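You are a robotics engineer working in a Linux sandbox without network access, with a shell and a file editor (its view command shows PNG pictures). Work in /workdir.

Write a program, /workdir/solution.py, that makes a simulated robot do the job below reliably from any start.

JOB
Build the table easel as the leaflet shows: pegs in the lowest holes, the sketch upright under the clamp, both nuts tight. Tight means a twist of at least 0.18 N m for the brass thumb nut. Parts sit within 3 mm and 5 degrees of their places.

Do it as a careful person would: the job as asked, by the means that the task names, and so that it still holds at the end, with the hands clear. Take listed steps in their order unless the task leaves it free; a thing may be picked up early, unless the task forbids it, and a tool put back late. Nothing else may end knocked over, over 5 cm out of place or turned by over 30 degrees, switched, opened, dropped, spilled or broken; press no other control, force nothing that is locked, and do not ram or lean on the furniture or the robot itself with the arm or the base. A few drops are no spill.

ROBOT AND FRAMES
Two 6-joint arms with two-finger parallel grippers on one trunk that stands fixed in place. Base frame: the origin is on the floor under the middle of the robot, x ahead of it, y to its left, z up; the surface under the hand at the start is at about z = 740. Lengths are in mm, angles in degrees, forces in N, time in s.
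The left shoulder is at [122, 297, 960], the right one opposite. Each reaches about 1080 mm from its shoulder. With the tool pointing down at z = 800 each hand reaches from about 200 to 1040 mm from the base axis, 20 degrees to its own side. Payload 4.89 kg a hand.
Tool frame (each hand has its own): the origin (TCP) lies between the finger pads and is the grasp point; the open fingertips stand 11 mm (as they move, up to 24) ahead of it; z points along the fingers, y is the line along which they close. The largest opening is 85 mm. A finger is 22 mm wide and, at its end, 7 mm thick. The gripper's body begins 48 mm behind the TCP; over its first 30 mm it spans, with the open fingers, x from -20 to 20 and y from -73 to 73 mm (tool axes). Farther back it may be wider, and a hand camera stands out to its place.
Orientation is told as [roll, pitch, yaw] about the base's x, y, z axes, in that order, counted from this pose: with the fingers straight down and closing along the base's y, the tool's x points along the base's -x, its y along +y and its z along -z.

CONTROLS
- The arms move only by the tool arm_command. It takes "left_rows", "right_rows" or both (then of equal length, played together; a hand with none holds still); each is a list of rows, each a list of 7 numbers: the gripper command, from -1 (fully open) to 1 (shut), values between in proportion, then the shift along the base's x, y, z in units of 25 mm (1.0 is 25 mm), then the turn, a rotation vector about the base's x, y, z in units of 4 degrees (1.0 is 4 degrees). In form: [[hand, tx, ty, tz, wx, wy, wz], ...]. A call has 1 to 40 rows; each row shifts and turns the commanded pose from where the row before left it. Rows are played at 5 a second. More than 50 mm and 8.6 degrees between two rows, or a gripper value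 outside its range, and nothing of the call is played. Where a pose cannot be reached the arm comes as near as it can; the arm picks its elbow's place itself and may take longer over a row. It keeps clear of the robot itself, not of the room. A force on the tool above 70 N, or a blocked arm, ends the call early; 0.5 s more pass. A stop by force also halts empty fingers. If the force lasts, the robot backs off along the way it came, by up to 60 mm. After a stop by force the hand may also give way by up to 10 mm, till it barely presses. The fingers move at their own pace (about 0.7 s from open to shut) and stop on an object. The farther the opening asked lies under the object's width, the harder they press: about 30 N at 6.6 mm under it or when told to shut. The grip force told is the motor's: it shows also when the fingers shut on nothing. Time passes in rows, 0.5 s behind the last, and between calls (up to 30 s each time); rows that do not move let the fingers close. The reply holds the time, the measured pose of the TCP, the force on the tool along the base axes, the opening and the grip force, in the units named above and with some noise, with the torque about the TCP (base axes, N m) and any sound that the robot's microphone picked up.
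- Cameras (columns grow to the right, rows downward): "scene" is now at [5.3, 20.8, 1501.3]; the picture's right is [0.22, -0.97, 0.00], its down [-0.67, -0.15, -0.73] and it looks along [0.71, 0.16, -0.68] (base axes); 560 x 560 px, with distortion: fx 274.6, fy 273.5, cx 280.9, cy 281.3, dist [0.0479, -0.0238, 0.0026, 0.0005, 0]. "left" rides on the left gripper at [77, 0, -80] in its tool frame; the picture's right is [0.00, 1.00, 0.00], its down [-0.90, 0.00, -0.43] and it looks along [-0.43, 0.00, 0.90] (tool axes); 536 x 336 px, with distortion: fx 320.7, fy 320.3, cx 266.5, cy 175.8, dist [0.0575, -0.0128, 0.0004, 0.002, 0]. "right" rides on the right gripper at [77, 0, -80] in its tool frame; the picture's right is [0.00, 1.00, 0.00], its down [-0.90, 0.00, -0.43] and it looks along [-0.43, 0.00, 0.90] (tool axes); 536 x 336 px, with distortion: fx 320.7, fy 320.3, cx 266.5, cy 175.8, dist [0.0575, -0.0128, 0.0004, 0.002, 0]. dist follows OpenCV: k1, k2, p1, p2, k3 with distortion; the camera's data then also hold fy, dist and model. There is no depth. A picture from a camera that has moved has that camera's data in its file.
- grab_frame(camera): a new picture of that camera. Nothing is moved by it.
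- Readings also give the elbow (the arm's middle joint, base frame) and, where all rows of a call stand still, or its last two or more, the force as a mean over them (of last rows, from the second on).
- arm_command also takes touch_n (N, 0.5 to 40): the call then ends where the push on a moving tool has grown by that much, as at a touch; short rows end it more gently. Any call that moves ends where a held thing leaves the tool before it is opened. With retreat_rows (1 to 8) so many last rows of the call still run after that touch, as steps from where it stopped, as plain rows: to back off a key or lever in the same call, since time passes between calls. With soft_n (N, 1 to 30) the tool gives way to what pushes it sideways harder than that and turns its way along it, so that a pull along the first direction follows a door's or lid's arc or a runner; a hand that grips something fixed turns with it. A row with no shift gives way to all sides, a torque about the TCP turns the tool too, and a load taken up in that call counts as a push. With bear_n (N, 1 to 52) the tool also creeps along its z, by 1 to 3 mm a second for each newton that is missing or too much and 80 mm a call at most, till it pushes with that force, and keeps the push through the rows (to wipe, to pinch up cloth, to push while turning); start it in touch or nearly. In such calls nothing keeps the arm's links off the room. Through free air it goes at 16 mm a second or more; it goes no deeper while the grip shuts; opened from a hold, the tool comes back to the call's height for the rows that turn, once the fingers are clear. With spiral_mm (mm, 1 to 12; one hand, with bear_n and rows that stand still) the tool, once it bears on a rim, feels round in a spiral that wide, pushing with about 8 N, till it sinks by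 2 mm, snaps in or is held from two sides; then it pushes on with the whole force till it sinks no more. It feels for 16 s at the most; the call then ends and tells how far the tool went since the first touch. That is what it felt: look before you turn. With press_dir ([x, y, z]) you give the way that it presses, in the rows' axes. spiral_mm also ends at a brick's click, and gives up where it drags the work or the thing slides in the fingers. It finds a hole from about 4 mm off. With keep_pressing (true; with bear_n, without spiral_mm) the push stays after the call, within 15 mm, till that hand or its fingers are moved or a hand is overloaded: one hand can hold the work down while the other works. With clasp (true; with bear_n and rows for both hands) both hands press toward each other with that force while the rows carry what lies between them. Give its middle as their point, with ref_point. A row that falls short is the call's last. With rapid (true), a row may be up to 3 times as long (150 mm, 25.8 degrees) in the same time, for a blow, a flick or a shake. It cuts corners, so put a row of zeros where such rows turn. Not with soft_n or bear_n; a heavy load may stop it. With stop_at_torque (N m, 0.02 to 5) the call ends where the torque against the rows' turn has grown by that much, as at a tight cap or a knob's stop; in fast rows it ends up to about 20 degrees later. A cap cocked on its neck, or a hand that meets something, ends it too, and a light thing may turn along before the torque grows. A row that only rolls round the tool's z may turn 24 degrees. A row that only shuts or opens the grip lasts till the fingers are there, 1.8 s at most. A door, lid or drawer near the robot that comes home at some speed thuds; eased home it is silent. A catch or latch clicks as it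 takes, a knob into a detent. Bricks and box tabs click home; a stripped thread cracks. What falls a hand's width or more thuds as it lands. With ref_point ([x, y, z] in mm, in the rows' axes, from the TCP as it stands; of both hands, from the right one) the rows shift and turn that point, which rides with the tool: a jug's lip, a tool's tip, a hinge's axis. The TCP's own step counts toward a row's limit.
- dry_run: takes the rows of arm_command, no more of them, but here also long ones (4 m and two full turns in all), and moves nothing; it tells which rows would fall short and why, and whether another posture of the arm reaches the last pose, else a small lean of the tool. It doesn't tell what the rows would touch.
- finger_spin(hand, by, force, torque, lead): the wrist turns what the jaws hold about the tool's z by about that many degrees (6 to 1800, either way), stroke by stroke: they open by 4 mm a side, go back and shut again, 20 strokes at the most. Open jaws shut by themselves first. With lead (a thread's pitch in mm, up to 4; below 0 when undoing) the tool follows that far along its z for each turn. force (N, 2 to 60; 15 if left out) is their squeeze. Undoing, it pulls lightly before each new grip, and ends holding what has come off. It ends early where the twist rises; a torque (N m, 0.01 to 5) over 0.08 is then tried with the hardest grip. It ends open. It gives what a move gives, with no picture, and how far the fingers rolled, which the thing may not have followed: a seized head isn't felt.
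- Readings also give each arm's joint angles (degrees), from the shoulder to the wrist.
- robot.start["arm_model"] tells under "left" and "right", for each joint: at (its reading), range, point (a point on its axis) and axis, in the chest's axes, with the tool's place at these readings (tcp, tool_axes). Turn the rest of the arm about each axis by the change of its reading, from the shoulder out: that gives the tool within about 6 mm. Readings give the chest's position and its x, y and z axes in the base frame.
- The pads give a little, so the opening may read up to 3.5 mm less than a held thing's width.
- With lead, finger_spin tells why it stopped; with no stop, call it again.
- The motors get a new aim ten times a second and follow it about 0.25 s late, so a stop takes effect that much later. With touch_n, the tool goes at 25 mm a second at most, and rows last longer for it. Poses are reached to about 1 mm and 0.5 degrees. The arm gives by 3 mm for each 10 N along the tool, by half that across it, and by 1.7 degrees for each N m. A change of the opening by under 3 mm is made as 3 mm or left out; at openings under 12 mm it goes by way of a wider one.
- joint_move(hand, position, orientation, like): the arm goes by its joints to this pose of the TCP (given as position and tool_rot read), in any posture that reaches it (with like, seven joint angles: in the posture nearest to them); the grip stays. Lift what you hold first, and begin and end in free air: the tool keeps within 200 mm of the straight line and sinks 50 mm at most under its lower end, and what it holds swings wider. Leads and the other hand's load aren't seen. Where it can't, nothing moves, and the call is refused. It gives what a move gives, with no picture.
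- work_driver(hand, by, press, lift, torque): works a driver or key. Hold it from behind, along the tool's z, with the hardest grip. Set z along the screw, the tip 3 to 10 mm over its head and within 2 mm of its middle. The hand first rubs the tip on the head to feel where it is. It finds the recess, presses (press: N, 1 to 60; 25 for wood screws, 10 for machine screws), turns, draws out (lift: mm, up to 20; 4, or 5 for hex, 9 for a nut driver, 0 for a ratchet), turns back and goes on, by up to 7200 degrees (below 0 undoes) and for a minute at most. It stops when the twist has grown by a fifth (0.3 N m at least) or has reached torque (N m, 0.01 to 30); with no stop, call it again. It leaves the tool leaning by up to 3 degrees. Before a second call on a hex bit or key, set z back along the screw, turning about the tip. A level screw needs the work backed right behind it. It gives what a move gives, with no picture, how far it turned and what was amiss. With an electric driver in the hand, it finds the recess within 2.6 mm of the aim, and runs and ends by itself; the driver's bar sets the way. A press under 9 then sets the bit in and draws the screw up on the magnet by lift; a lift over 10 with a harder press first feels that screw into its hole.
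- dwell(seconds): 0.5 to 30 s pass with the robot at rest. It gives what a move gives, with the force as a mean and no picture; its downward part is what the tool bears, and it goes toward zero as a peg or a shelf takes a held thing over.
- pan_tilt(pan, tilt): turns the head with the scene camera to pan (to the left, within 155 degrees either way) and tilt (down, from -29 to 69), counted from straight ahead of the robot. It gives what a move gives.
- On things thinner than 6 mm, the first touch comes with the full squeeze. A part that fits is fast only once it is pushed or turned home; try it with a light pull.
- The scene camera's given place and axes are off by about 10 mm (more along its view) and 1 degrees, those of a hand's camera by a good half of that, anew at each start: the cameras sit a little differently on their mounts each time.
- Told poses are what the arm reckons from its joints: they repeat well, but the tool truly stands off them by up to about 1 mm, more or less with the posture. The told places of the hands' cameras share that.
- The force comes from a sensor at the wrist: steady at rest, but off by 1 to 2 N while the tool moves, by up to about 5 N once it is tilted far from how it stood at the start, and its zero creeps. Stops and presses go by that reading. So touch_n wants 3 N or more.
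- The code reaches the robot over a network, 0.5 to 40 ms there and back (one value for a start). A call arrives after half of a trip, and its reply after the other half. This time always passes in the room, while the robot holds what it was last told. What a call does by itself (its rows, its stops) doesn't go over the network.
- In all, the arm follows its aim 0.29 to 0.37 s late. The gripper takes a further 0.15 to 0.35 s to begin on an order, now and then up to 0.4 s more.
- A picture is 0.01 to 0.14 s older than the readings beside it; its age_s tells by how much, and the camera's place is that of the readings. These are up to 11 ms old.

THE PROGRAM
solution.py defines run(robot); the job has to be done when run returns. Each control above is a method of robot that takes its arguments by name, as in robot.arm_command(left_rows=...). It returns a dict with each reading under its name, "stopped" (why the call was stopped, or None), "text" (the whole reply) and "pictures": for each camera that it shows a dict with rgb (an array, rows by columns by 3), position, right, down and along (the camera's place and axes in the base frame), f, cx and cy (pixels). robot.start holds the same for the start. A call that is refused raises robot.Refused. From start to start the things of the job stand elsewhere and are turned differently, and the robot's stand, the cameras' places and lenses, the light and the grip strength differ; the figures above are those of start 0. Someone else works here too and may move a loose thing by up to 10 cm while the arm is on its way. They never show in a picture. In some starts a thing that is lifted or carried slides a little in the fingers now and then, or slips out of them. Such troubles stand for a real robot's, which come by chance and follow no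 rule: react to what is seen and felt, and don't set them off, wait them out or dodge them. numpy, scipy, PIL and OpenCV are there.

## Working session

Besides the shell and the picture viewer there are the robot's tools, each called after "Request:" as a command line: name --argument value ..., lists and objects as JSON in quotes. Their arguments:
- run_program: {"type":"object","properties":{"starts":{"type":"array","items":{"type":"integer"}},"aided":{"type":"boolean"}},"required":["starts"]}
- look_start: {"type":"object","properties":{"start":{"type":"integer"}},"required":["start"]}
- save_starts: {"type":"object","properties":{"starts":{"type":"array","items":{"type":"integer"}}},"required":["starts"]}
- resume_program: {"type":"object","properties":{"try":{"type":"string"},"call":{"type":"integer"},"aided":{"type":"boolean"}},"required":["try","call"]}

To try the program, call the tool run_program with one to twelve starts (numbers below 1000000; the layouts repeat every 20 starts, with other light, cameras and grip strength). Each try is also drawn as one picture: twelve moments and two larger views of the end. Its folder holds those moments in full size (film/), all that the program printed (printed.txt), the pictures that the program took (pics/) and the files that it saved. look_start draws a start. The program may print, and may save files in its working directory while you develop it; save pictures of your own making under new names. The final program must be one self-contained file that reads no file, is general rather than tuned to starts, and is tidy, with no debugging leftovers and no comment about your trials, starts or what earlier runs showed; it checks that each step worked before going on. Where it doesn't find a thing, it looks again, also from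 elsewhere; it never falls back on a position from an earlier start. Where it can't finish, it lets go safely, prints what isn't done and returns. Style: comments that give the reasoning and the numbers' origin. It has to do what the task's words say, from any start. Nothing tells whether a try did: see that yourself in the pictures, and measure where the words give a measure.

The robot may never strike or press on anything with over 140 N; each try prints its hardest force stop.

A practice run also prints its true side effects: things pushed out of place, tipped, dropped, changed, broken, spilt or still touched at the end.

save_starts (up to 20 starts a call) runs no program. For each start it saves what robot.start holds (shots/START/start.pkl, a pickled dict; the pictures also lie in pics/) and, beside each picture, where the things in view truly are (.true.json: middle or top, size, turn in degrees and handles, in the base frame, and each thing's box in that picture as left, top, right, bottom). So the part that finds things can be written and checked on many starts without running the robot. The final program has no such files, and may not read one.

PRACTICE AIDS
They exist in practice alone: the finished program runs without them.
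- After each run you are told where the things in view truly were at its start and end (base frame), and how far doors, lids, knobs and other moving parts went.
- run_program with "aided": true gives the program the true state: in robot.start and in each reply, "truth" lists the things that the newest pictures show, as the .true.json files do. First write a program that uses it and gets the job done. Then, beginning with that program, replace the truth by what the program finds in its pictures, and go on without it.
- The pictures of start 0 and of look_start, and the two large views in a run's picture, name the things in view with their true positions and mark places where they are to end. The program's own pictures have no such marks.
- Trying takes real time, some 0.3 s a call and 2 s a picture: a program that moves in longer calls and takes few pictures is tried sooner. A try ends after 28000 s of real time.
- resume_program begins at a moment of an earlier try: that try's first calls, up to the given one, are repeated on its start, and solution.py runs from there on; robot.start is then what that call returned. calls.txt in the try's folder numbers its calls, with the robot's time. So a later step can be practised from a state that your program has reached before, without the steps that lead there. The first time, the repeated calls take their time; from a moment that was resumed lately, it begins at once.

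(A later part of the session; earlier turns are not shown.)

View /workdir/m0.png

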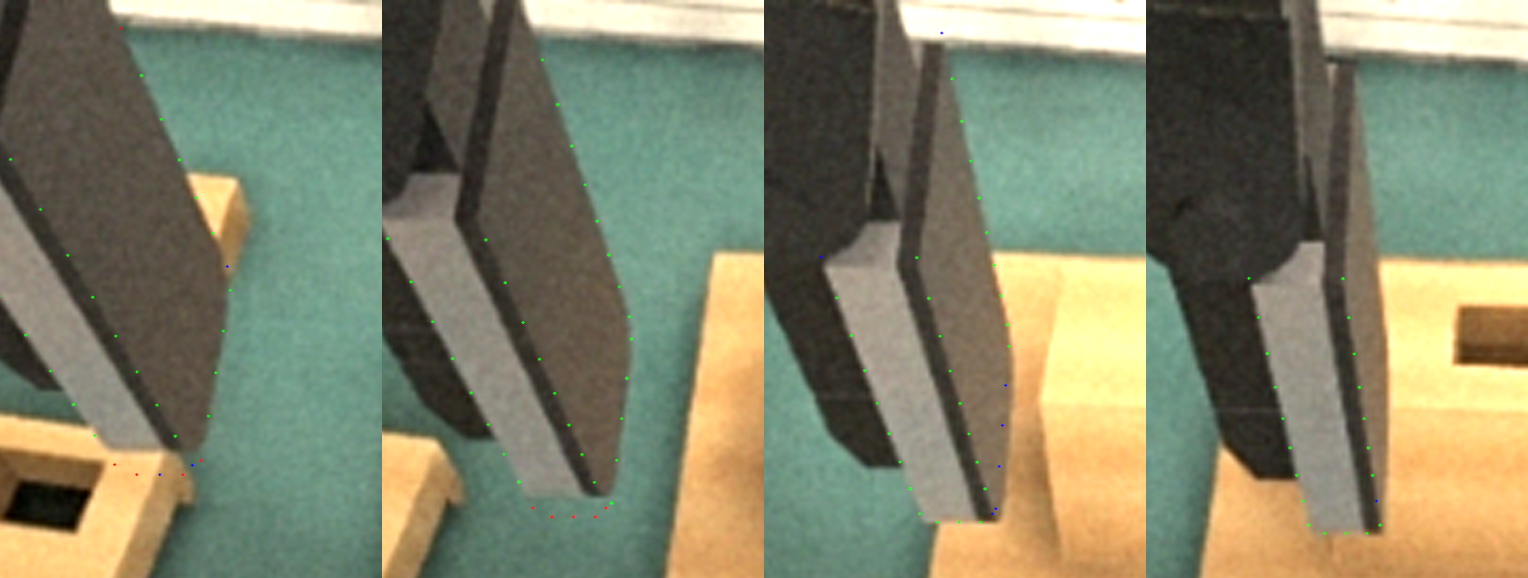

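```bash
cd /workdir/dev; python3 - <<'E'
s=open('p5_arm.py').read()
s=s.replace('''        view.pose = view.told @ self.mount
        view.tool = self.pose
''','''        # The told place of the camera strays from the told TCP by about 2 mm, whichever way
        # the hand is turned. The fingers go by the TCP, so the camera is hung on that.
        view.tool, view.width = self.pose, self.width
        view.told = self.pose @ CAMERA
        view.pose = view.told @ self.mount
''')
s=s.replace('''def hand_balls(width):''','''def pad_shape(width):
    """The edges of the finger pads' inner faces, short of their rounded corners."""
    s, tip = Shape(), tip_reach(width)
    for side in (-1, 1):
        y = side * (width / 2 + 0.1)
        for x in (-11, 11):
            s.edge((x, y, tip - 32), (x, y, tip - 4), -side * Y, step=1.5)
        s.edge((-8, y, tip), (8, y, tip), -side * Y, step=1.5)
        s.edge((11, y + side * 1.0, tip - 1.2), (11, y + side * 6.2, tip - 1.2), X, step=0.5)
    return s


def hand_balls(width):''')
open('p5_arm.py','w').write(s)
E
cat >> x_common.py <<'E'
import copy
def calib2(W,a,specs,save=None):
    base=W.base.pose; scr=W.solids([W.base]); c=apply(base,(0,0,30)); V=[]
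    for o,d,w in specs:
        a.opening=w
        try: W.travel(a,lookat(a,c,P((0,0,0),o),d)); V.append(a.look())
        except Trouble as e: print(o,e)
    if save: pickle.dump([{k:q for k,q in v.__dict__.items() if k!='tones'} for v in V],open(save,'wb'))
    n=len(V); at=lambda x: base@twist(np.r_[x[6:9],0,0,x[9]])
    M=a.mount
    for rnd in (0,1):
        U=[copy.copy(v) for v in V] if rnd else []
        for u in U: u.blind=np.zeros_like(u.blind)
        x,cov,tr=adjust([(v,SHAPES['base'],scr,None) for v in V]+[(u,pad_shape(u.width),(),None) for u in U],
            lambda x:[inv(v.tool@twist(x[10+6*i:16+6*i])@CAMERA@M@twist(x[:6]))@at(x) for i,v in enumerate(V)]+[inv(CAMERA@M@twist(x[:6]))]*len(U),
            [6,6,8,1,1,1,10,10,2,3]+[.5,.5,.5,.1,.1,.1]*n,(4,2.5,2.5) if rnd else (20,14,8,4,2.5))
        M=M@twist(x[:6]); base=at(x)
        for v in V: v.pose=v.told@M; a.width,w=v.width,a.width; a.mask_fingers(v); a.width=w
        print('calib',untwist(M),untwist(base)[[0,1,2,5]],np.sqrt(np.diag(cov))[:6],np.array([(abs(t.miss)<1).mean() for t in tr]))
    a.mount=M; return base
E
cat > x2.py <<'E'
def run(robot):
    W=room34(robot); L,R=W.arms
    US=SHAPES['upright']; PS=SHAPES['peg']
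    base=calib2(W,R,[((0,0,0),400,85),((0,-25,70),330,60),((0,-30,0),280,85),((0,-10,-45),360,60),((0,10,-90),400,85)],'calR.pkl')
    ups=[base@FEET@shift(s*SPAN) for s in (1,-1)]
    G=shift(0,0,48)@DOWN
    for k,peg in enumerate(W.pegs[:1]):
        R.opening=36
        obs=W.obstacles(R,[peg])
        sc={y:W.room_along(R,[peg.pose@rz(y)@G@shift(0,0,-d) for d in (50,25,0)],obs,36,table=False) for y in range(0,360,20)}
        print({y:round(v) for y,v in sc.items() if v>-1e9}); yaw=max(sc,key=sc.get)
        Pg=peg.pose@rz(yaw); Pg[2,3]=base[2,3]
        W.travel(R,Pg@G@shift(0,0,-50))
        v=R.look(); Pg=fit1([v],PS,Pg,Pg,[5,5,.3,1e-3,1e-3,1e-3]); cv2.imwrite(f'b{k}_pre.png',draw(v,[(PS,Pg)]))
        R.line(Pg@G); R.jaws(0); show(R,'shut'); peg.pose=Pg; grab(R,peg); H=peg.held; print(untwist(inv(H)@inv(G)))
        R.line(moved(R.aim,(0,0,60)))
        v=R.look(); H=inv(R.pose)@fit1([v],PS,R.pose@H,R.pose@shift(0,0,12),[2,1,2,.5,3,.5]); cv2.imwrite(f'b{k}_lift.png',draw(v,[(PS,R.pose@H)]))
        U=ups[k]; goal=U@shift(0,8,LOW_HOLE)@rx(90)
        obs=W.obstacles(R,[peg])
        sc={y:W.room_along(R,[goal@rz(y)@shift(0,0,d)@inv(H) for d in (60,25,0)],obs,14) for y in range(0,360,20)}
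        print({y:round(v) for y,v in sc.items() if v>-1e9}); roll=90 if R.posture(goal@rz(90)@inv(H)) else 270
        goal=goal@rz(roll)
        W.travel(R,goal@shift(0,0,50)@inv(H)); R.line(goal@shift(0,0,26)@inv(H))
        v=R.look(); U=fit1([v],US,U,U,[1,1,2,1,1,1],placed(PS,R.pose@H)+placed(SHAPES['base'],base))
        H=inv(R.pose)@fit1([v],PS,R.pose@H,R.pose@shift(0,0,12),[2,1,2,.5,3,.5])
        cv2.imwrite(f'b{k}_front.png',draw(v,[(PS,R.pose@H),(US,U),(SHAPES['base'],base)]))
        goal=U@shift(0,8,LOW_HOLE)@rx(90)@rz(roll)
        h=creep(R,goal,H,(20,18,16,14,12,10,8,6,4),20)
        snap(R,f'b{k}_in',[(PS,R.pose@H),(US,U),(SHAPES['base'],base)])
        print(R.reply['text'])
E
python3 build.py x_common.py x2.py
```

```text
883 lines
```

Request:
resume_program --try "006_start34" --call 62

```text
start 34: the program crashed; ended at 115 s after 16 calls; force stops 0; side effects: ez peg0 is still touched; picture: runs/009_start34/film.png
truly, at the start (base frame, mm): easel base middle [650.0, 87.0, 770.0], turned -92.0 degrees; canvas ledge middle [590.0, 346.0, 749.0], turned -88.0 degrees; sketched canvas middle [666.0, -290.0, 811.0], turned -109.0 degrees; canvas clamp middle [675.0, 341.0, 749.0], turned -100.0 degrees; top rail middle [761.0, 340.0, 746.0], turned -96.0 degrees; steel water cup middle [472.0, 29.0, 765.0], turned -60.0 degrees; easel upright middle [452.0, 242.0, 748.0], turned 11.0 degrees; ledge peg middle [813.0, -24.0, 764.0], turned -92.0 degrees; brass washer middle [500.0, -222.0, 769.0], turned -93.0 degrees; easel upright middle [526.0, 317.0, 748.0], turned -3.0 degrees; ledge peg middle [866.0, -50.0, 764.0], turned 180.0 degrees; brass washer middle [497.0, -277.0, 769.0], turned -93.0 degrees; brass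 thumb nut middle [489.0, -351.0, 767.0], turned -93.0 degrees; brass thumb nut middle [545.0, -354.0, 767.0], turned -93.0 degrees; small parts block middle [520.0, -293.0, 754.0], turned -93.0 degrees; canvas holder middle [666.0, -290.0, 755.0], turned -109.0 degrees
truly, at the end (base frame, mm): easel base middle [650.0, 87.0, 770.0], turned -92.0 degrees; canvas ledge middle [590.0, 346.0, 749.0], turned -88.0 degrees; sketched canvas middle [666.0, -290.0, 811.0], turned -109.0 degrees; canvas clamp middle [675.0, 341.0, 749.0], turned -100.0 degrees; top rail middle [761.0, 340.0, 746.0], turned -96.0 degrees; steel water cup middle [472.0, 29.0, 765.0], turned -60.0 degrees; easel upright middle [700.0, 145.0, 888.0], turned -92.0 degrees; ledge peg middle [813.0, -24.0, 824.0], turned -92.0 degrees; brass washer middle [500.0, -222.0, 769.0], turned -93.0 degrees; easel upright middle [695.0, 25.0, 888.0], turned -92.0 degrees; ledge peg middle [866.0, -50.0, 764.0], turned 180.0 degrees; brass washer middle [497.0, -277.0, 769.0], turned -93.0 degrees; easel leaflet middle [916.0, 231.0, 873.0], turned -95.0 degrees; canvas holder middle [666.0, -290.0, 755.0], turned -109.0 degrees; small parts block middle [520.0, -293.0, 754.0], turned -93.0 degrees
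calib [-2.58  1.53  4.97 -0.64 -0.12 -0.08] [650.36  86.68 741.85 -92.32] [1.21 0.91 0.95 0.08 0.2  0.22] [0.96 0.93 0.97 0.96 0.92]
calib [-2.99  0.84  5.   -0.72 -0.1   0.08] [650.21  86.48 741.75 -92.45] [0.2  0.14 0.11 0.07 0.08 0.08] [0.98 0.97 0.99 0.97 0.95 0.77 0.76 0.9  0.91 0.66]
{0: 22, 20: 25, 40: 20, 60: 19, 80: 19, 100: 21, 120: 13, 140: 13, 160: 17, 180: 22, 220: -1, 240: 18, 260: 19, 280: 21, 300: 13, 320: 13, 340: 11}
   fit [-0.4  -1.04 -0.04  0.   -0.    0.  ] sd [0.31 0.11 0.3  0.   0.   0.  ] n 74 ok 0.84
shut t 113.9 [811.4 -25.9 788.6] F [0.1 0.  0.9] T [0.01 0.03 0.01] w 14.0 38.9 None []
[-1.67 -0.28 -1.11 -0.1  -0.1   0.4 ]
   fit [ 0.68 -0.25  0.74  0.01 -2.63  0.  ] sd [1.08 0.25 1.12 0.41 0.92 0.5 ] n 33 ok 0.76
{0: -10, 20: -7, 40: -3, 60: -1, 80: -20, 100: -20, 120: -4, 140: -7, 160: -9, 180: -11, 200: -15, 220: -18, 240: -21, 260: -22, 300: -20, 320: -18, 340: -14}
Traceback (most recent call last):
  File "solution.py", line 876, in run
    W.travel(R,goal@shift(0,0,50)@inv(H)); R.line(goal@shift(0,0,26)@inv(H))
    ~~~~~~~~^^^^^^^^^^^^^^^^^^^^^^^^^^^^^
  File "solution.py", line 769, in travel
    raise Trouble("no free way for the %s arm" % arm.side)
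<run_path>.Trouble: no free way for the right arm
```

```bash
cd /workdir/dev; ls -la; cat p1_geometry.py p2_shapes.py p3_parts.py
```

```text
total 132
drwxr-xr-x 2 agent agent 4096 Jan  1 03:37 .
drwxr-xr-x 7 agent agent 4096 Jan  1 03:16 ..
-rw-r--r-- 1 agent agent  267 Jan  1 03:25 build.py
-rw-r--r-- 1 agent agent  278 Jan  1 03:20 fixL.pkl
-rw-r--r-- 1 agent agent  794 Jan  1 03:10 geo.py
-rw-r--r-- 1 agent agent 1366 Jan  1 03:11 lib0.py
-rw-r--r-- 1 agent agent  897 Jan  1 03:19 m1.py
-rw-r--r-- 1 agent agent 2054 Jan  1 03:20 m2.py
-rw-r--r-- 1 agent agent 2361 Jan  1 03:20 m3.py
-rw-r--r-- 1 agent agent  958 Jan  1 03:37 m4.py
-rw-r--r-- 1 agent agent 3375 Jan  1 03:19 meas.py
-rw-r--r-- 1 agent agent  862 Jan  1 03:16 mont.py
-rw-r--r-- 1 agent agent 1649 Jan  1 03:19 p1_geometry.py
-rw-r--r-- 1 agent agent 4681 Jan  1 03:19 p2_shapes.py
-rw-r--r-- 1 agent agent 4839 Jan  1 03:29 p3_parts.py
-rw-r--r-- 1 agent agent 6921 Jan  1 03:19 p4_fit.py
-rw-r--r-- 1 agent agent 9966 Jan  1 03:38 p5_arm.py
-rw-r--r-- 1 agent agent 6362 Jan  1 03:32 p6_room.py
-rw-r--r-- 1 agent agent 1028 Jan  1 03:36 t_cal.py
-rw-r--r-- 1 agent agent 1541 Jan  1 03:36 t_cal2.py
-rw-r--r-- 1 agent agent 1774 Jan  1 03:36 t_cal3.py
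-rw-r--r-- 1 agent agent  671 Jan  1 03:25 t_ik.py
-rw-r--r-- 1 agent agent 2043 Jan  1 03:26 x1.py
-rw-r--r-- 1 agent agent 2008 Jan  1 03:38 x2.py
-rw-r--r-- 1 agent agent 4880 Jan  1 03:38 x_common.py
import itertools

import cv2
import numpy as np
from scipy import ndimage
from scipy.spatial.transform import Rotation

# ---------------------------------------------------------------------------
# Poses: 4 x 4 matrices, lengths in mm, angles in degrees.
# ---------------------------------------------------------------------------
X, Y, Z = np.eye(3)


def unit(v):
    v = np.asarray(v, float)
    return v / np.linalg.norm(v, axis=-1, keepdims=True)


def shift(x=0.0, y=0.0, z=0.0):
    T = np.eye(4)
    T[:3, 3] = x, y, z
    return T


def turn(rotvec):
    T = np.eye(4)
    T[:3, :3] = cv2.Rodrigues(np.radians(np.asarray(rotvec, float)))[0]
    return T


def rx(a):
    return turn(X * a)


def ry(a):
    return turn(Y * a)


def rz(a):
    return turn(Z * a)


def inv(T):
    out = np.eye(4)
    out[:3, :3] = T[:3, :3].T
    out[:3, 3] = -T[:3, :3].T @ T[:3, 3]
    return out


def apply(T, points):
    return np.asarray(points, float) @ T[:3, :3].T + T[:3, 3]


def rotvec_of(T):
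    return Rotation.from_matrix(T[:3, :3]).as_rotvec(degrees=True)


def twist(v):
    """The pose that shifts by v[:3] and turns by the rotation vector v[3:]."""
    T = turn(v[3:])
    T[:3, 3] = v[:3]
    return T


def untwist(T):
    return np.r_[T[:3, 3], rotvec_of(T)]


def moved(T, offset):
    """T shifted along the base's axes."""
    return shift(*offset) @ T


def gap(A, B):
    """Distance and angle between two poses."""
    d = untwist(inv(A) @ B)
    return np.linalg.norm(d[:3]), np.linalg.norm(d[3:])


def heading(v):
    return np.degrees(np.arctan2(v[1], v[0]))


def wrap(angle):
    return (angle + 180.0) % 360.0 - 180.0


# ---------------------------------------------------------------------------
# Shapes: the edges by which a thing is seen, and the solids by which it hides
# other things and stands in the hand's way.
# ---------------------------------------------------------------------------
class Shape:
    def __init__(self):
        self.samples = []   # point, tangent, normals of the two faces at the edge, group
        self.rounds = []    # cylinders and cones, whose outline depends on the viewpoint
        self.solids = []    # (pose, half sizes) of boxes

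    def edge(self, a, b, n1, n2=None, group=0, step=4.0):
        a, b = np.asarray(a, float), np.asarray(b, float)
        length = np.linalg.norm(b - a)
        n = max(3, int(length / step))
        inset = min(1.5, 0.2 * length) / length     # corners blur into the next edge
        for t in np.linspace(inset, 1 - inset, n):
            self.samples.append(np.r_[a + t * (b - a), (b - a) / length, n1, n1 if n2 is None else n2, group])

    def box(self, size, pose, skip=(), group=0):
        """A box; skip names faces or pairs of faces ("-z", "+y+z") that show no edges."""
        half = np.asarray(size, float) / 2
        self.solids.append((pose, half))
        for i, j in ((0, 1), (0, 2), (1, 2)):
            k = 3 - i - j
            for si, sj in itertools.product((-1, 1), repeat=2):
                fi, fj = "-+"[si > 0] + "xyz"[i], "-+"[sj > 0] + "xyz"[j]
                if fi in skip or fj in skip or fi + fj in skip:
                    continue
                ends = np.zeros((2, 3))
                ends[:, i], ends[:, j], ends[:, k] = si * half[i], sj * half[j], (-half[k], half[k])
                self.edge(*apply(pose, ends), si * pose[:3, i], sj * pose[:3, j], group)

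    def rim(self, pose, width, depth, group=1):
        """The rim of a square hole in the face whose outward normal is the pose's z."""
        corners = apply(pose, np.array([[-1, -1, 0], [1, -1, 0], [1, 1, 0], [-1, 1, 0]]) * [width / 2, depth / 2, 0])
        for a, b in zip(corners, np.roll(corners, -1, 0)):
            self.edge(a, b, pose[:3, 2], group=group, step=2.0)

    def ring(self, pose, diameter, outer=False, group=1):
        """A round edge in the face whose outward normal is the pose's z."""
        for a in np.linspace(0, 2 * np.pi, int(np.clip(1.6 * diameter, 16, 56)), endpoint=False):
            out = pose[:3, :3] @ [np.cos(a), np.sin(a), 0]
            n = pose[:3, 2]
            self.samples.append(np.r_[pose[:3, 3] + out * diameter / 2, np.cross(n, out), n, out if outer else n, group])

    def round(self, pose, z0, z1, d0, d1=None, group=0):
        """The side of a cylinder or cone along the pose's z."""
        d1 = d0 if d1 is None else d1
        self.rounds.append((pose, z0, z1, d0 / 2, d1 / 2, group))

    def seen_from(self, eye):
        """Edge points, tangents and groups that face an eye given in the shape's frame."""
        if not isinstance(self.samples, np.ndarray):
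            self.samples = np.array(self.samples).reshape(-1, 13)
        s = self.samples
        to_eye = unit(eye - s[:, :3])
        s = s[np.maximum((s[:, 6:9] * to_eye).sum(1), (s[:, 9:12] * to_eye).sum(1)) > 0.12]
        rows = [s[:, [0, 1, 2, 3, 4, 5, 12]]]
        for pose, z0, z1, r0, r1, group in self.rounds:
            e = apply(inv(pose), eye)
            dist = np.hypot(e[0], e[1])
            r_eye = r0 + (r1 - r0) * (e[2] - z0) / (z1 - z0)
            if dist < 1.2 * abs(r_eye) + 0.2 * abs(e[2] - z0):
                continue
            t = np.linspace(0.1, 0.9, max(4, int((z1 - z0) / 2)))[:, None]
            for side in (-1, 1):
                a = np.arctan2(e[1], e[0]) + side * np.arccos(r_eye / dist)
                p0, p1 = apply(pose, [[r * np.cos(a), r * np.sin(a), z] for r, z in ((r0, z0), (r1, z1))])
                rows.append(np.c_[p0 + t * (p1 - p0), np.tile(unit(p1 - p0), (len(t), 1)), np.full(len(t), group)])
        rows = np.vstack(rows)
        return rows[:, :3], rows[:, 3:6], rows[:, 6].astype(int)


def hidden(points, eye, solids, grow=-0.3):
    """Which points lie behind one of the boxes, seen from the eye."""
    out = np.zeros(len(points), bool)
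    for pose, half in solids:
        back = inv(pose)
        p, e = apply(back, points), apply(back, eye)
        d = e - p
        d[np.abs(d) < 1e-9] = 1e-9
        t0, t1 = (-half - grow - p) / d, (half + grow - p) / d
        near, far = np.minimum(t0, t1).max(1), np.maximum(t0, t1).min(1)
        out |= (near < far) & (far > 0) & (near < 1)
    return out


def placed(shape, pose):
    """The shape's solids at a pose."""
    return [(pose @ p, half) for p, half in shape.solids]


# ---------------------------------------------------------------------------
# The kit. Sizes were measured on the parts; places follow the leaflet.
# In each part's frame x runs along the easel's width, -y is the front and z is up.
# ---------------------------------------------------------------------------
SPAN = 60.0             # the uprights stand this far to each side of the middle
SOCKET_DEPTH = 35.0
POST = 235.0            # an upright's wood; its stud goes on to STUD_TIP
STUD_TIP = 257.0
LOW_HOLE = 68.0         # the lowest of three peg holes, 35 mm apart
BOARD = 12.0            # thickness of ledge, clamp and rail
LEDGE_Z = LOW_HOLE + 7  # the ledge lies on the pegs' 14 mm heads
CANVAS = np.array([178.0, 16.0, 127.0])
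SOCKETS = shift(0, 28.8, 55.5) @ rx(-10)            # top of the base's block, leaning back
FEET = SOCKETS @ shift(0, 0, -SOCKET_DEPTH)         # heights on the easel count from here
RECESS = shift(82, -50, 18)
FLIP = rx(180)


def base_shape():
    s = Shape()
    s.box((240, 160, 18), shift(0, 0, 9))
    s.box((190, 38, 44), SOCKETS @ shift(0, 0, -22), skip=("-z",))
    for side in (-1, 1):
        s.rim(SOCKETS @ shift(side * SPAN), 22.5, 16.5)
    s.ring(RECESS, 44.4)
    return s


def upright_shape():
    s = Shape()
    s.box((22, 16, POST - 4), shift(0, 0, POST / 2), skip=("-z", "+z"))
    for z, up in ((0, -1), (POST, 1)):      # the ends have 2 mm chamfers
        for side in (-1, 1):
            s.edge((-9, 6 * side, z), (9, 6 * side, z), up * Z, unit((0, side, up)), step=2)
            s.edge((9 * side, -6, z), (9 * side, 6, z), up * Z, unit((side, 0, up)), step=2)
            s.edge((-11, 8 * side, z - 2 * up), (11, 8 * side, z - 2 * up), side * Y, unit((0, side, up)), step=2)
            s.edge((11 * side, -8, z - 2 * up), (11 * side, 8, z - 2 * up), side * X, unit((side, 0, up)), step=2)
    for k in range(3):
        for side in (-1, 1):
            s.ring(shift(0, 8 * side, LOW_HOLE + 35 * k) @ rx(-90 * side), 8.2)
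    s.round(shift(), POST, STUD_TIP - 1, 5.6, group=2)
    s.ring(shift(0, 0, STUD_TIP), 5.0, outer=True, group=2)
    s.solids.append((shift(0, 0, (POST + STUD_TIP) / 2 - 1), np.array([2.0, 2.0, 11.5])))
    return s


def slider_shape(length):
    """Ledge or clamp; the origin is on the board's underside, between the square holes."""
    s = Shape()
    for side in (-1, 1):
        s.rim(shift(side * SPAN, 0, BOARD), 23, 17)
        s.rim(shift(side * SPAN) @ FLIP, 23, 17)
    if length == 200:       # the ledge: one lip, on top at the front
        s.box((length, 50, BOARD), shift(0, -9, 6), skip=("-y+z",))
        s.box((length, 3.8, 5.4), shift(0, -32, 14.7), skip=("-z",))
    else:                   # the clamp: two lips underneath
        s.box((length, 50, BOARD), shift(0, -9, 6), skip=("-y-z", "+y-z"))
        for y in (-32, 14):
            s.box((length, 3.8, 5.4), shift(0, y, -2.7), skip=("+z",))
    return s


def rail_shape():
    s = Shape()
    s.box((170, 24, BOARD), shift(0, 0, 6))
    for side in (-1, 1):
        s.ring(shift(side * SPAN, 0, BOARD), 7.9)
        s.ring(shift(side * SPAN) @ FLIP, 7.9)
    return s


def turned_shape(*sections, bore=None):
    """A round part from (z0, z1, d0, d1) sections; its solids are the inscribed boxes."""
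    s = Shape()
    for z0, z1, d0, d1 in sections:
        if z1 - z0 > 3:
            s.round(shift(), z0, z1, d0, d1)
        s.ring(shift(0, 0, z0) @ FLIP, d0, outer=True, group=0)
        s.ring(shift(0, 0, z1), d1, outer=True, group=0)
        for a in (0, 30, 60):
            s.solids.append((shift(0, 0, (z0 + z1) / 2) @ rz(a), np.array([0.35 * d0, 0.35 * d0, (z1 - z0) / 2])))
    if bore:
        s.ring(shift(0, 0, sections[0][0]) @ FLIP, bore)
        s.ring(shift(0, 0, sections[-1][1]), bore)
    return s


def peg_shape():
    """The origin is at the tip of the 16 mm pin. The head's ends are rounded by 1 mm."""
    s = turned_shape((0.5, 16, 7.7, 7.7), (16.5, 47.3, 13.8, 13.8))
    return s


def cup_shape():
    """The polished wall mirrors the table, so only the rim is a dependable edge."""
    s = Shape()
    s.ring(shift(0, 0, 49.3), 48.0, outer=True)
    s.ring(shift(0, 0, 49.6), 45.0)
    for a in (0, 30, 60):
        s.solids.append((shift(0, 0, 24) @ rz(a), np.array([16.0, 16.0, 24.0])))
    return s


def plain_shape(size, lift=0.0):
    s = Shape()
    s.box(size, shift(0, 0, lift + size[2] / 2))
    return s


SHAPES = {
    "base": base_shape(),
    "upright": upright_shape(),
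    "peg": peg_shape(),
    "ledge": slider_shape(200),
    "canvas": plain_shape(CANVAS),
    "clamp": slider_shape(164),
    "rail": rail_shape(),
    "washer": turned_shape((0, 2, 21, 21), bore=6.4),
    "nut": turned_shape((0, 4, 14, 14), (4, 15, 25.6, 25.6), bore=6.0),
    "cup": cup_shape(),
    "block": plain_shape((200, 100, 20)),
}
```

```bash
cd /workdir/dev; cat p4_fit.py p5_arm.py
```

```text
# ---------------------------------------------------------------------------
# Pictures, and fitting a shape's edges to them.
# ---------------------------------------------------------------------------
class View:
    """A picture with its lens and the camera's told pose."""

    def __init__(self, picture):
        self.rgb = np.asarray(picture["rgb"])
        self.size = np.array(self.rgb.shape[1::-1])
        self.f = np.array([picture["f"], picture.get("fy", picture["f"])])
        self.c = np.array([picture["cx"], picture["cy"]])
        self.dist = np.asarray(picture.get("dist", np.zeros(5)), float)
        self.told = shift(*picture["position"])
        u, _, vt = np.linalg.svd(np.array([picture["right"], picture["down"], picture["along"]]).T)
        self.told[:3, :3] = u @ vt
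        self.pose = self.told       # with the mount's error taken out, once that is known
        self.blind = np.zeros(self.rgb.shape[:2], bool)     # pixels that show the fingers
        # Brightness and two colour differences. Colour weighs double: it tells things
        # apart, while brightness also steps at shadows.
        r, g, b = np.moveaxis(cv2.GaussianBlur(self.rgb.astype(np.float32), (0, 0), 0.6), 2, 0)
        self.tones = np.dstack([(r + g + b) / 3, r - g, 0.5 * (r + g) - b])

    def pixels(self, in_camera):
        x, y = (in_camera[:, :2] / np.maximum(in_camera[:, 2:], 1.0)).T
        k1, k2, p1, p2, k3 = self.dist
        r2 = np.minimum(x * x + y * y, 2.5)
        radial = 1 + r2 * (k1 + r2 * (k2 + r2 * k3))
        return np.c_[x * radial + 2 * p1 * x * y + p2 * (r2 + 2 * x * x),
                     y * radial + p1 * (r2 + 2 * y * y) + 2 * p2 * x * y] * self.f + self.c

    def project(self, points):
        return self.pixels(apply(inv(self.pose), np.reshape(points, (-1, 3))))

    def shows(self, uv, border=3):
        ok = ((uv > border) & (uv < self.size - 1 - border)).all(1)
        ok[ok] = ~self.blind[uv[ok, 1].round().astype(int), uv[ok, 0].round().astype(int)]
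        return ok

    def rays(self, uv):
        lens = np.array([[self.f[0], 0, self.c[0]], [0, self.f[1], self.c[1]], [0, 0, 1]])
        p = cv2.undistortPoints(np.reshape(uv, (-1, 1, 2)).astype(float), lens, self.dist).reshape(-1, 2)
        return unit(np.c_[p, np.ones(len(p))] @ self.pose[:3, :3].T)

    def at_height(self, uv, z):
        rays = self.rays(uv)
        return self.pose[:3, 3] + rays * ((z - self.pose[2, 3]) / rays[:, 2:])

    def steps(self, uv, normal, reach):
        """The steepness of the picture along each normal, every half pixel."""
        offsets = np.arange(-reach - 1, reach + 1.01, 0.5)
        tangent = normal[:, ::-1] * [-1, 1]
        profile = 0
        for side in (-1.2, 0, 1.2):
            grid = (uv + side * tangent)[:, None] + offsets[:, None] * normal[:, None]
            profile = profile + cv2.remap(self.tones, grid.astype(np.float32), None, cv2.INTER_CUBIC,
                                          borderMode=cv2.BORDER_REPLICATE) / 3
        return offsets[2:-2], np.linalg.norm(profile[:, 4:] - profile[:, :-4], axis=2) / 2


class Trace:
    """The edge points of one shape in one picture, each with the steps found near it."""
    FAINT = 2.5     # grey levels a pixel: wood grain and the cameras' noise stay under this

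    def __init__(self, view, shape, in_camera, screens=(), groups=None):
        self.view = view
        eye = inv(in_camera)[:3, 3]
        points, tangents, group = shape.seen_from(eye)
        cam = apply(in_camera, points)
        uv = view.pixels(cam)
        along = view.pixels(apply(in_camera, points + 0.5 * tangents)) - uv
        keep = (cam[:, 2] > 30) & view.shows(uv) & (np.linalg.norm(along, axis=1) * cam[:, 2] > 0.15 * view.f[0])
        if groups is not None:
            keep &= np.isin(group, groups)
        keep[keep] = ~hidden(points[keep], eye, shape.solids)
        keep[keep] = ~hidden(apply(view.pose, cam[keep]), view.pose[:3, 3], screens, 0.8)
        self.points, self.uv, self.group = points[keep], uv[keep], group[keep]
        self.normal = unit(along[keep])[:, ::-1] * [-1, 1]

    def search(self, reach):
        """Keep the three steepest steps within reach of each point."""
        self.found = np.full((len(self.uv), 3), 1e3)
        self.steep = np.zeros((len(self.uv), 3))
        if len(self.uv):
            offsets, s = self.view.steps(self.uv, self.normal, reach)
            a, b, c = s[:, :-2], s[:, 1:-1], s[:, 2:]
            peaks = np.where((b >= a) & (b > c) & (b > self.FAINT), b, 0)
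            where = offsets[1:-1] + 0.25 * (a - c) / np.minimum(a - 2 * b + c, -1e-6)
            best = np.argsort(-peaks, 1)[:, :3]
            self.steep = np.take_along_axis(peaks, best, 1)
            self.found = np.where(self.steep > 0, np.take_along_axis(where, best, 1), 1e3)
        return self

    def across(self, in_camera):
        return ((self.view.pixels(apply(in_camera, self.points)) - self.uv) * self.normal).sum(1)

    def match(self, across, scale):
        """Each point's distance to its likeliest step, and a weight that discounts strays."""
        miss = self.found - across[:, None]
        weight = self.steep / (self.steep + 8) / (1 + (miss / scale) ** 2) ** 2
        best = weight.argmax(1)[:, None]
        return np.take_along_axis(miss, best, 1)[:, 0], np.take_along_axis(weight, best, 1)[:, 0]


def adjust(sightings, poses, sigma, reaches=(8, 4, 2.5)):
    """Fit parameters so that shapes meet the edges in pictures.

    sightings: (view, shape, screens, groups) each; poses(x): each shape's pose in its
    camera's frame; sigma: how far each parameter may be off beforehand.
    Returns the parameters, their covariance and the last traces with their misses.
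    """
    sigma = np.asarray(sigma, float)
    x = np.zeros(len(sigma))
    for reach in reaches:
        traces = [Trace(view, shape, T, screens, groups).search(reach)
                  for (view, shape, screens, groups), T in zip(sightings, poses(x))]

        def across(at):
            return [t.across(T) for t, T in zip(traces, poses(at))]

        start, x0 = np.concatenate(across(x)), x.copy()
        slope = np.array([(np.concatenate(across(x + 0.01 * e)) - start) / 0.01 for e in np.eye(len(x))]).T
        cuts = np.cumsum([len(t.uv) for t in traces])[:-1]
        for scale in np.geomspace(0.8 * reach, 0.25 * reach, 6):
            now = np.split(start + slope @ (x - x0), cuts)
            miss, weight = map(np.concatenate, zip(*[t.match(a, scale) for t, a in zip(traces, now)]))
            # Neighbouring points share their errors, so each counts as good to 1 px only.
            normal = slope.T @ (slope * weight[:, None]) + np.diag(sigma ** -2)
            x = x + np.linalg.solve(normal, slope.T @ (weight * miss) - x / sigma ** 2)
    for t, a in zip(traces, across(x)):
        t.miss = t.match(a, 1.0)[0]
    return x, np.linalg.inv(normal), traces


# ---------------------------------------------------------------------------
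# One arm: its kinematics, the room it takes, and its moves.
# ---------------------------------------------------------------------------
DOWN = np.diag([-1.0, 1.0, -1.0, 1.0])      # the tool at roll = pitch = yaw = 0
CAMERA = shift(77, 0, -80)                  # the hand camera's mount in the tool frame
CAMERA[:3, :3] = np.array([Y, unit((-0.903, 0, -0.43)), unit((-0.43, 0, 0.903))]).T


class Trouble(Exception):
    """A step did not work out; the text says how."""


def tip_reach(width):
    """How far the fingertips stand ahead of the TCP: 11 mm open, 24 mm nearly shut,
    swinging on 57 mm links in between."""
    return 24 - 57 + np.sqrt(57 ** 2 - (width / 2 - 6.3) ** 2)


def finger_boxes(width):
    """Pad, finger and knuckle on each side, as boxes in the tool frame."""
    tip, y = tip_reach(width), width / 2
    return [(shift(0, side * (y + dy), tip + dz), np.array(half)) for side in (-1, 1)
            for dy, dz, half in ((3.7, -19, (11, 3.7, 19)), (10, -22, (8, 4, 17)), (16, -53, (18, 16, 18)))]


def pad_shape(width):
    """The edges of the finger pads' inner faces, short of their rounded corners."""
    s, tip = Shape(), tip_reach(width)
    for side in (-1, 1):
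        y = side * (width / 2 + 0.1)
        for x in (-11, 11):
            s.edge((x, y, tip - 32), (x, y, tip - 4), -side * Y, step=1.5)
        s.edge((-8, y, tip), (8, y, tip), -side * Y, step=1.5)
        s.edge((11, y + side * 1.0, tip - 1.2), (11, y + side * 6.2, tip - 1.2), X, step=0.5)
    return s


def hand_balls(width):
    """The gripper as balls (x, y, z, radius) in the tool frame."""
    tip, y = tip_reach(width), width / 2
    balls = [(0, 0, -68, 22), (0, 0, -108, 40), (0, 0, -140, 42), (0, 0, -185, 42),   # body and flange
             (-42, 0, -88, 17), (-42, 0, -106, 17), (55, 0, -100, 10), (81, 0, -89, 20)]  # boxes, camera
    for side in (-1, 1):
        balls += [(x, side * (y + 3.5), tip - back, 3.5) for x in (-7.5, 0, 7.5) for back in (3.5, 12, 22)]
        balls += [(0, side * (y + 8), tip - 14, 7), (0, side * (y + 8), tip - 26, 8), (0, side * 25, -68, 21)]
        for x in (-7, 7):
            balls += [(x, side * (y + 14), tip - 46, 12), (x, side * (38 + 0.28 * width), -50 - 0.1 * width, 12),
                      (x, side * (46 + 0.17 * width), -66 - 0.12 * width, 12)]
    return np.array(balls)


def between(A, B, step=25.0, angle=7.0, spin=0):
    """Poses from A (left out) to B: the TCP goes straight, the tool's axis swings the short
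    way, and the tool rolls about that axis, by spin whole turns more than it must."""
    axis = np.cross(A[:3, 2], B[:3, 2])
    swing = np.degrees(np.arctan2(np.linalg.norm(axis), A[:3, 2] @ B[:3, 2]))
    axis = axis / (np.linalg.norm(axis) + 1e-12)
    roll = heading((inv(turn(axis * swing) @ A) @ B)[:3, 0]) + 360 * spin
    n = max(1, int(np.ceil(max(np.linalg.norm(B[:3, 3] - A[:3, 3]) / step, np.hypot(swing, roll) / angle))))
    poses = []
    for t in np.arange(1, n + 1) / n:
        T = turn(axis * swing * t) @ A @ rz(roll * t)
        T[:3, 3] = (1 - t) * A[:3, 3] + t * B[:3, 3]
        poses.append(T)
    return poses


def angle_about(axis, a, b):
    a, b = a - axis * (a @ axis), b - axis * (b @ axis)
    return np.degrees(np.arctan2(axis @ np.cross(a, b), a @ b))


class Arm:
    def __init__(self, robot, side):
        self.robot, self.side = robot, side
        self.sign = 1 if side == "left" else -1
        model = robot.start["arm_model"][side]
        chest = shift(*robot.start["chest position"])
        chest[:3, :3] = np.array(robot.start["chest axes"]).T
        used = [0, 1, 3, 4, 5, 6]       # the model's third joint is a fixed dummy
        self.at = np.array(model["at"])[used]
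        self.range = np.array(model["range"])[used]
        self.points = apply(chest, np.array(model["point"])[used])
        self.axes = unit(np.array(model["axis"])[used] @ chest[:3, :3].T)
        self.tool = shift(*model["tcp"])
        self.tool[:3, :3] = np.array(model["tool_axes"]).T
        self.tool = chest @ self.tool
        self.mount = np.eye(4)          # the camera's true pose in its told frame
        self.opening = 85.0             # as asked for
        self.load = None                # the thing in the fingers
        self.read(robot.start)
        self.aim = self.pose

    def read(self, reply):
        self.reply = reply
        self.pose = Rotation.from_euler("xyz", reply[self.side + "_tool_rot"], degrees=True).as_rotvec(degrees=True)
        self.pose = shift(*reply[self.side + "_position"]) @ turn(self.pose) @ DOWN
        self.force = np.array(reply[self.side + "_contact_force"], float)
        self.torque = np.array(reply[self.side + "_ft_torque"], float)
        self.width = float(reply[self.side + "_width"])
        self.squeeze = float(reply[self.side + "_gripper_force"])
        return reply

    def posture(self, T):
        """Joint angles for a tool pose, with the elbow and wrist bent as at the start, and
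        the points along the arm; None where the pose is out of reach."""
        up, lift, _, _, cross, roll = self.axes
        p = self.points
        wrist0 = p[5] + roll * ((p[4] - p[5]) @ roll)       # where the last two axes meet
        wrist = apply(T @ inv(self.tool), wrist0)
        offset, out = (wrist0 - p[0]) @ lift, (wrist - p[0])[:2]
        if np.linalg.norm(out) < abs(offset) + 80:
            return None
        pan = (heading(out) + np.degrees(np.arccos(offset / np.linalg.norm(out))) - heading(lift)) * up[2]
        swivel = shift(*p[0]) @ turn(up * pan) @ shift(*-p[0])
        T, wrist = inv(swivel) @ T, apply(inv(swivel), wrist)
        z0, z = self.tool[:3, 2], T[:3, 2]
        if abs(z @ lift) > 0.94:        # within 20 degrees of the wrist's singular pose
            return None
        pitch = angle_about(lift, np.cross(lift, z0), np.cross(lift, z))
        tilt = turn(lift * pitch)
        bend = angle_about(cross, z0, tilt[:3, :3].T @ z)
        spin = angle_about(roll, self.tool[:3, 0], (tilt @ turn(cross * bend))[:3, :3].T @ T[:3, 0])
        fore_end = wrist + apply(tilt, p[3] - wrist0)
        upper, fore, span = (v - lift * (v @ lift) for v in (p[2] - p[1], p[3] - p[2], fore_end - p[1]))
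        a, b, c = (np.linalg.norm(v) for v in (upper, fore, span))
        if not abs(a - b) < c < a + b:
            return None
        elbow = np.degrees(np.arccos((c * c - a * a - b * b) / (2 * a * b))) - angle_about(lift, upper, fore)
        shoulder = angle_about(lift, upper + apply(turn(lift * elbow), fore), span)
        change = np.array([pan, shoulder, elbow, (pitch - shoulder - elbow) * (self.axes[3] @ lift), bend, spin])
        middle = self.range.mean(1)
        q = middle + wrap(self.at + change - middle)
        knee = p[1] + apply(turn(lift * shoulder), p[2] - p[1])
        chain = [knee + lift * ((p[3] - p[2]) @ lift), fore_end, wrist + apply(tilt, p[4] - wrist0), wrist]
        return q, apply(swivel, chain)

    def slack(self, q):
        """Degrees left to the nearest joint stop. A straight elbow counts as one from 12
        degrees before: there the model's 6 mm of doubt matter."""
        return min((q - self.range[:, 0] - [0, 0, 10, 0, 0, 0]).min(), (self.range[:, 1] - q).min())

    def balls(self, T, width, chain):
        """Hand, wrist and forearm as balls in the base frame."""
        hand = hand_balls(width)
        links = [np.c_[np.linspace(a, b, n), np.full(n, 52.0)]
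                 for a, b, n in zip(chain, chain[1:], (8, 3, 3))]
        return np.vstack([np.c_[apply(T, hand[:, :3]), hand[:, 3]]] + links)

    def rows(self, poses):
        rows, last = [], self.aim
        for T in poses:
            rows.append([1 - self.opening / 42.5, *(T[:3, 3] - last[:3, 3]) / 25, *rotvec_of(T @ inv(last)) / 4])
            last = T
        return [[float(v) for v in row] for row in rows]

    def play(self, poses, **options):
        """Run through the poses; returns why the arm stopped early, or None."""
        for i in range(0, len(poses), 40):
            chunk = poses[i:i + 40]
            reply = self.read(self.robot.arm_command(**{self.side + "_rows": self.rows(chunk)}, **options))
            self.aim = chunk[-1]
            # A push bends the arm by up to 0.3 mm a newton; any more is a shortfall.
            off, askew = gap(self.aim, self.pose)
            short = off > 6 + 0.35 * np.linalg.norm(self.force) or askew > 4
            if reply["stopped"] or short or "bear_n" in options:
                self.aim = self.pose
            if reply["stopped"] or (short and "bear_n" not in options):
                return reply["stopped"] or "the arm fell short"
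        return None

    def line(self, T, step=25.0, rest=0, **options):
        """Go straight to T, then stand for some rows, which gives a mean force."""
        return self.play(between(self.aim, T, step) + [T] * rest, **options)

    def jaws(self, opening):
        self.opening = float(np.clip(opening, 0, 85))
        self.play([self.aim] * 3)

    def look(self):
        view = View(self.robot.grab_frame(camera=self.side)["pictures"][self.side])
        # The told place of the camera strays from the told TCP by about 2 mm, whichever way
        # the hand is turned. The fingers go by the TCP, so the camera is hung on that.
        view.tool, view.width = self.pose, self.width
        view.told = self.pose @ CAMERA
        view.pose = view.told @ self.mount
        self.mask_fingers(view)
        return view

    def mask_fingers(self, view):
        blind = np.zeros(view.blind.shape, np.uint8)
        for pose, half in finger_boxes(self.width):
            corners = np.array(list(itertools.product(*[(-h, h) for h in half])))
            cv2.fillConvexPoly(blind, cv2.convexHull(view.project(apply(view.tool @ pose, corners)).astype(np.int32)), 1)
        view.blind = cv2.dilate(blind, np.ones((7, 7), np.uint8)) > 0
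```

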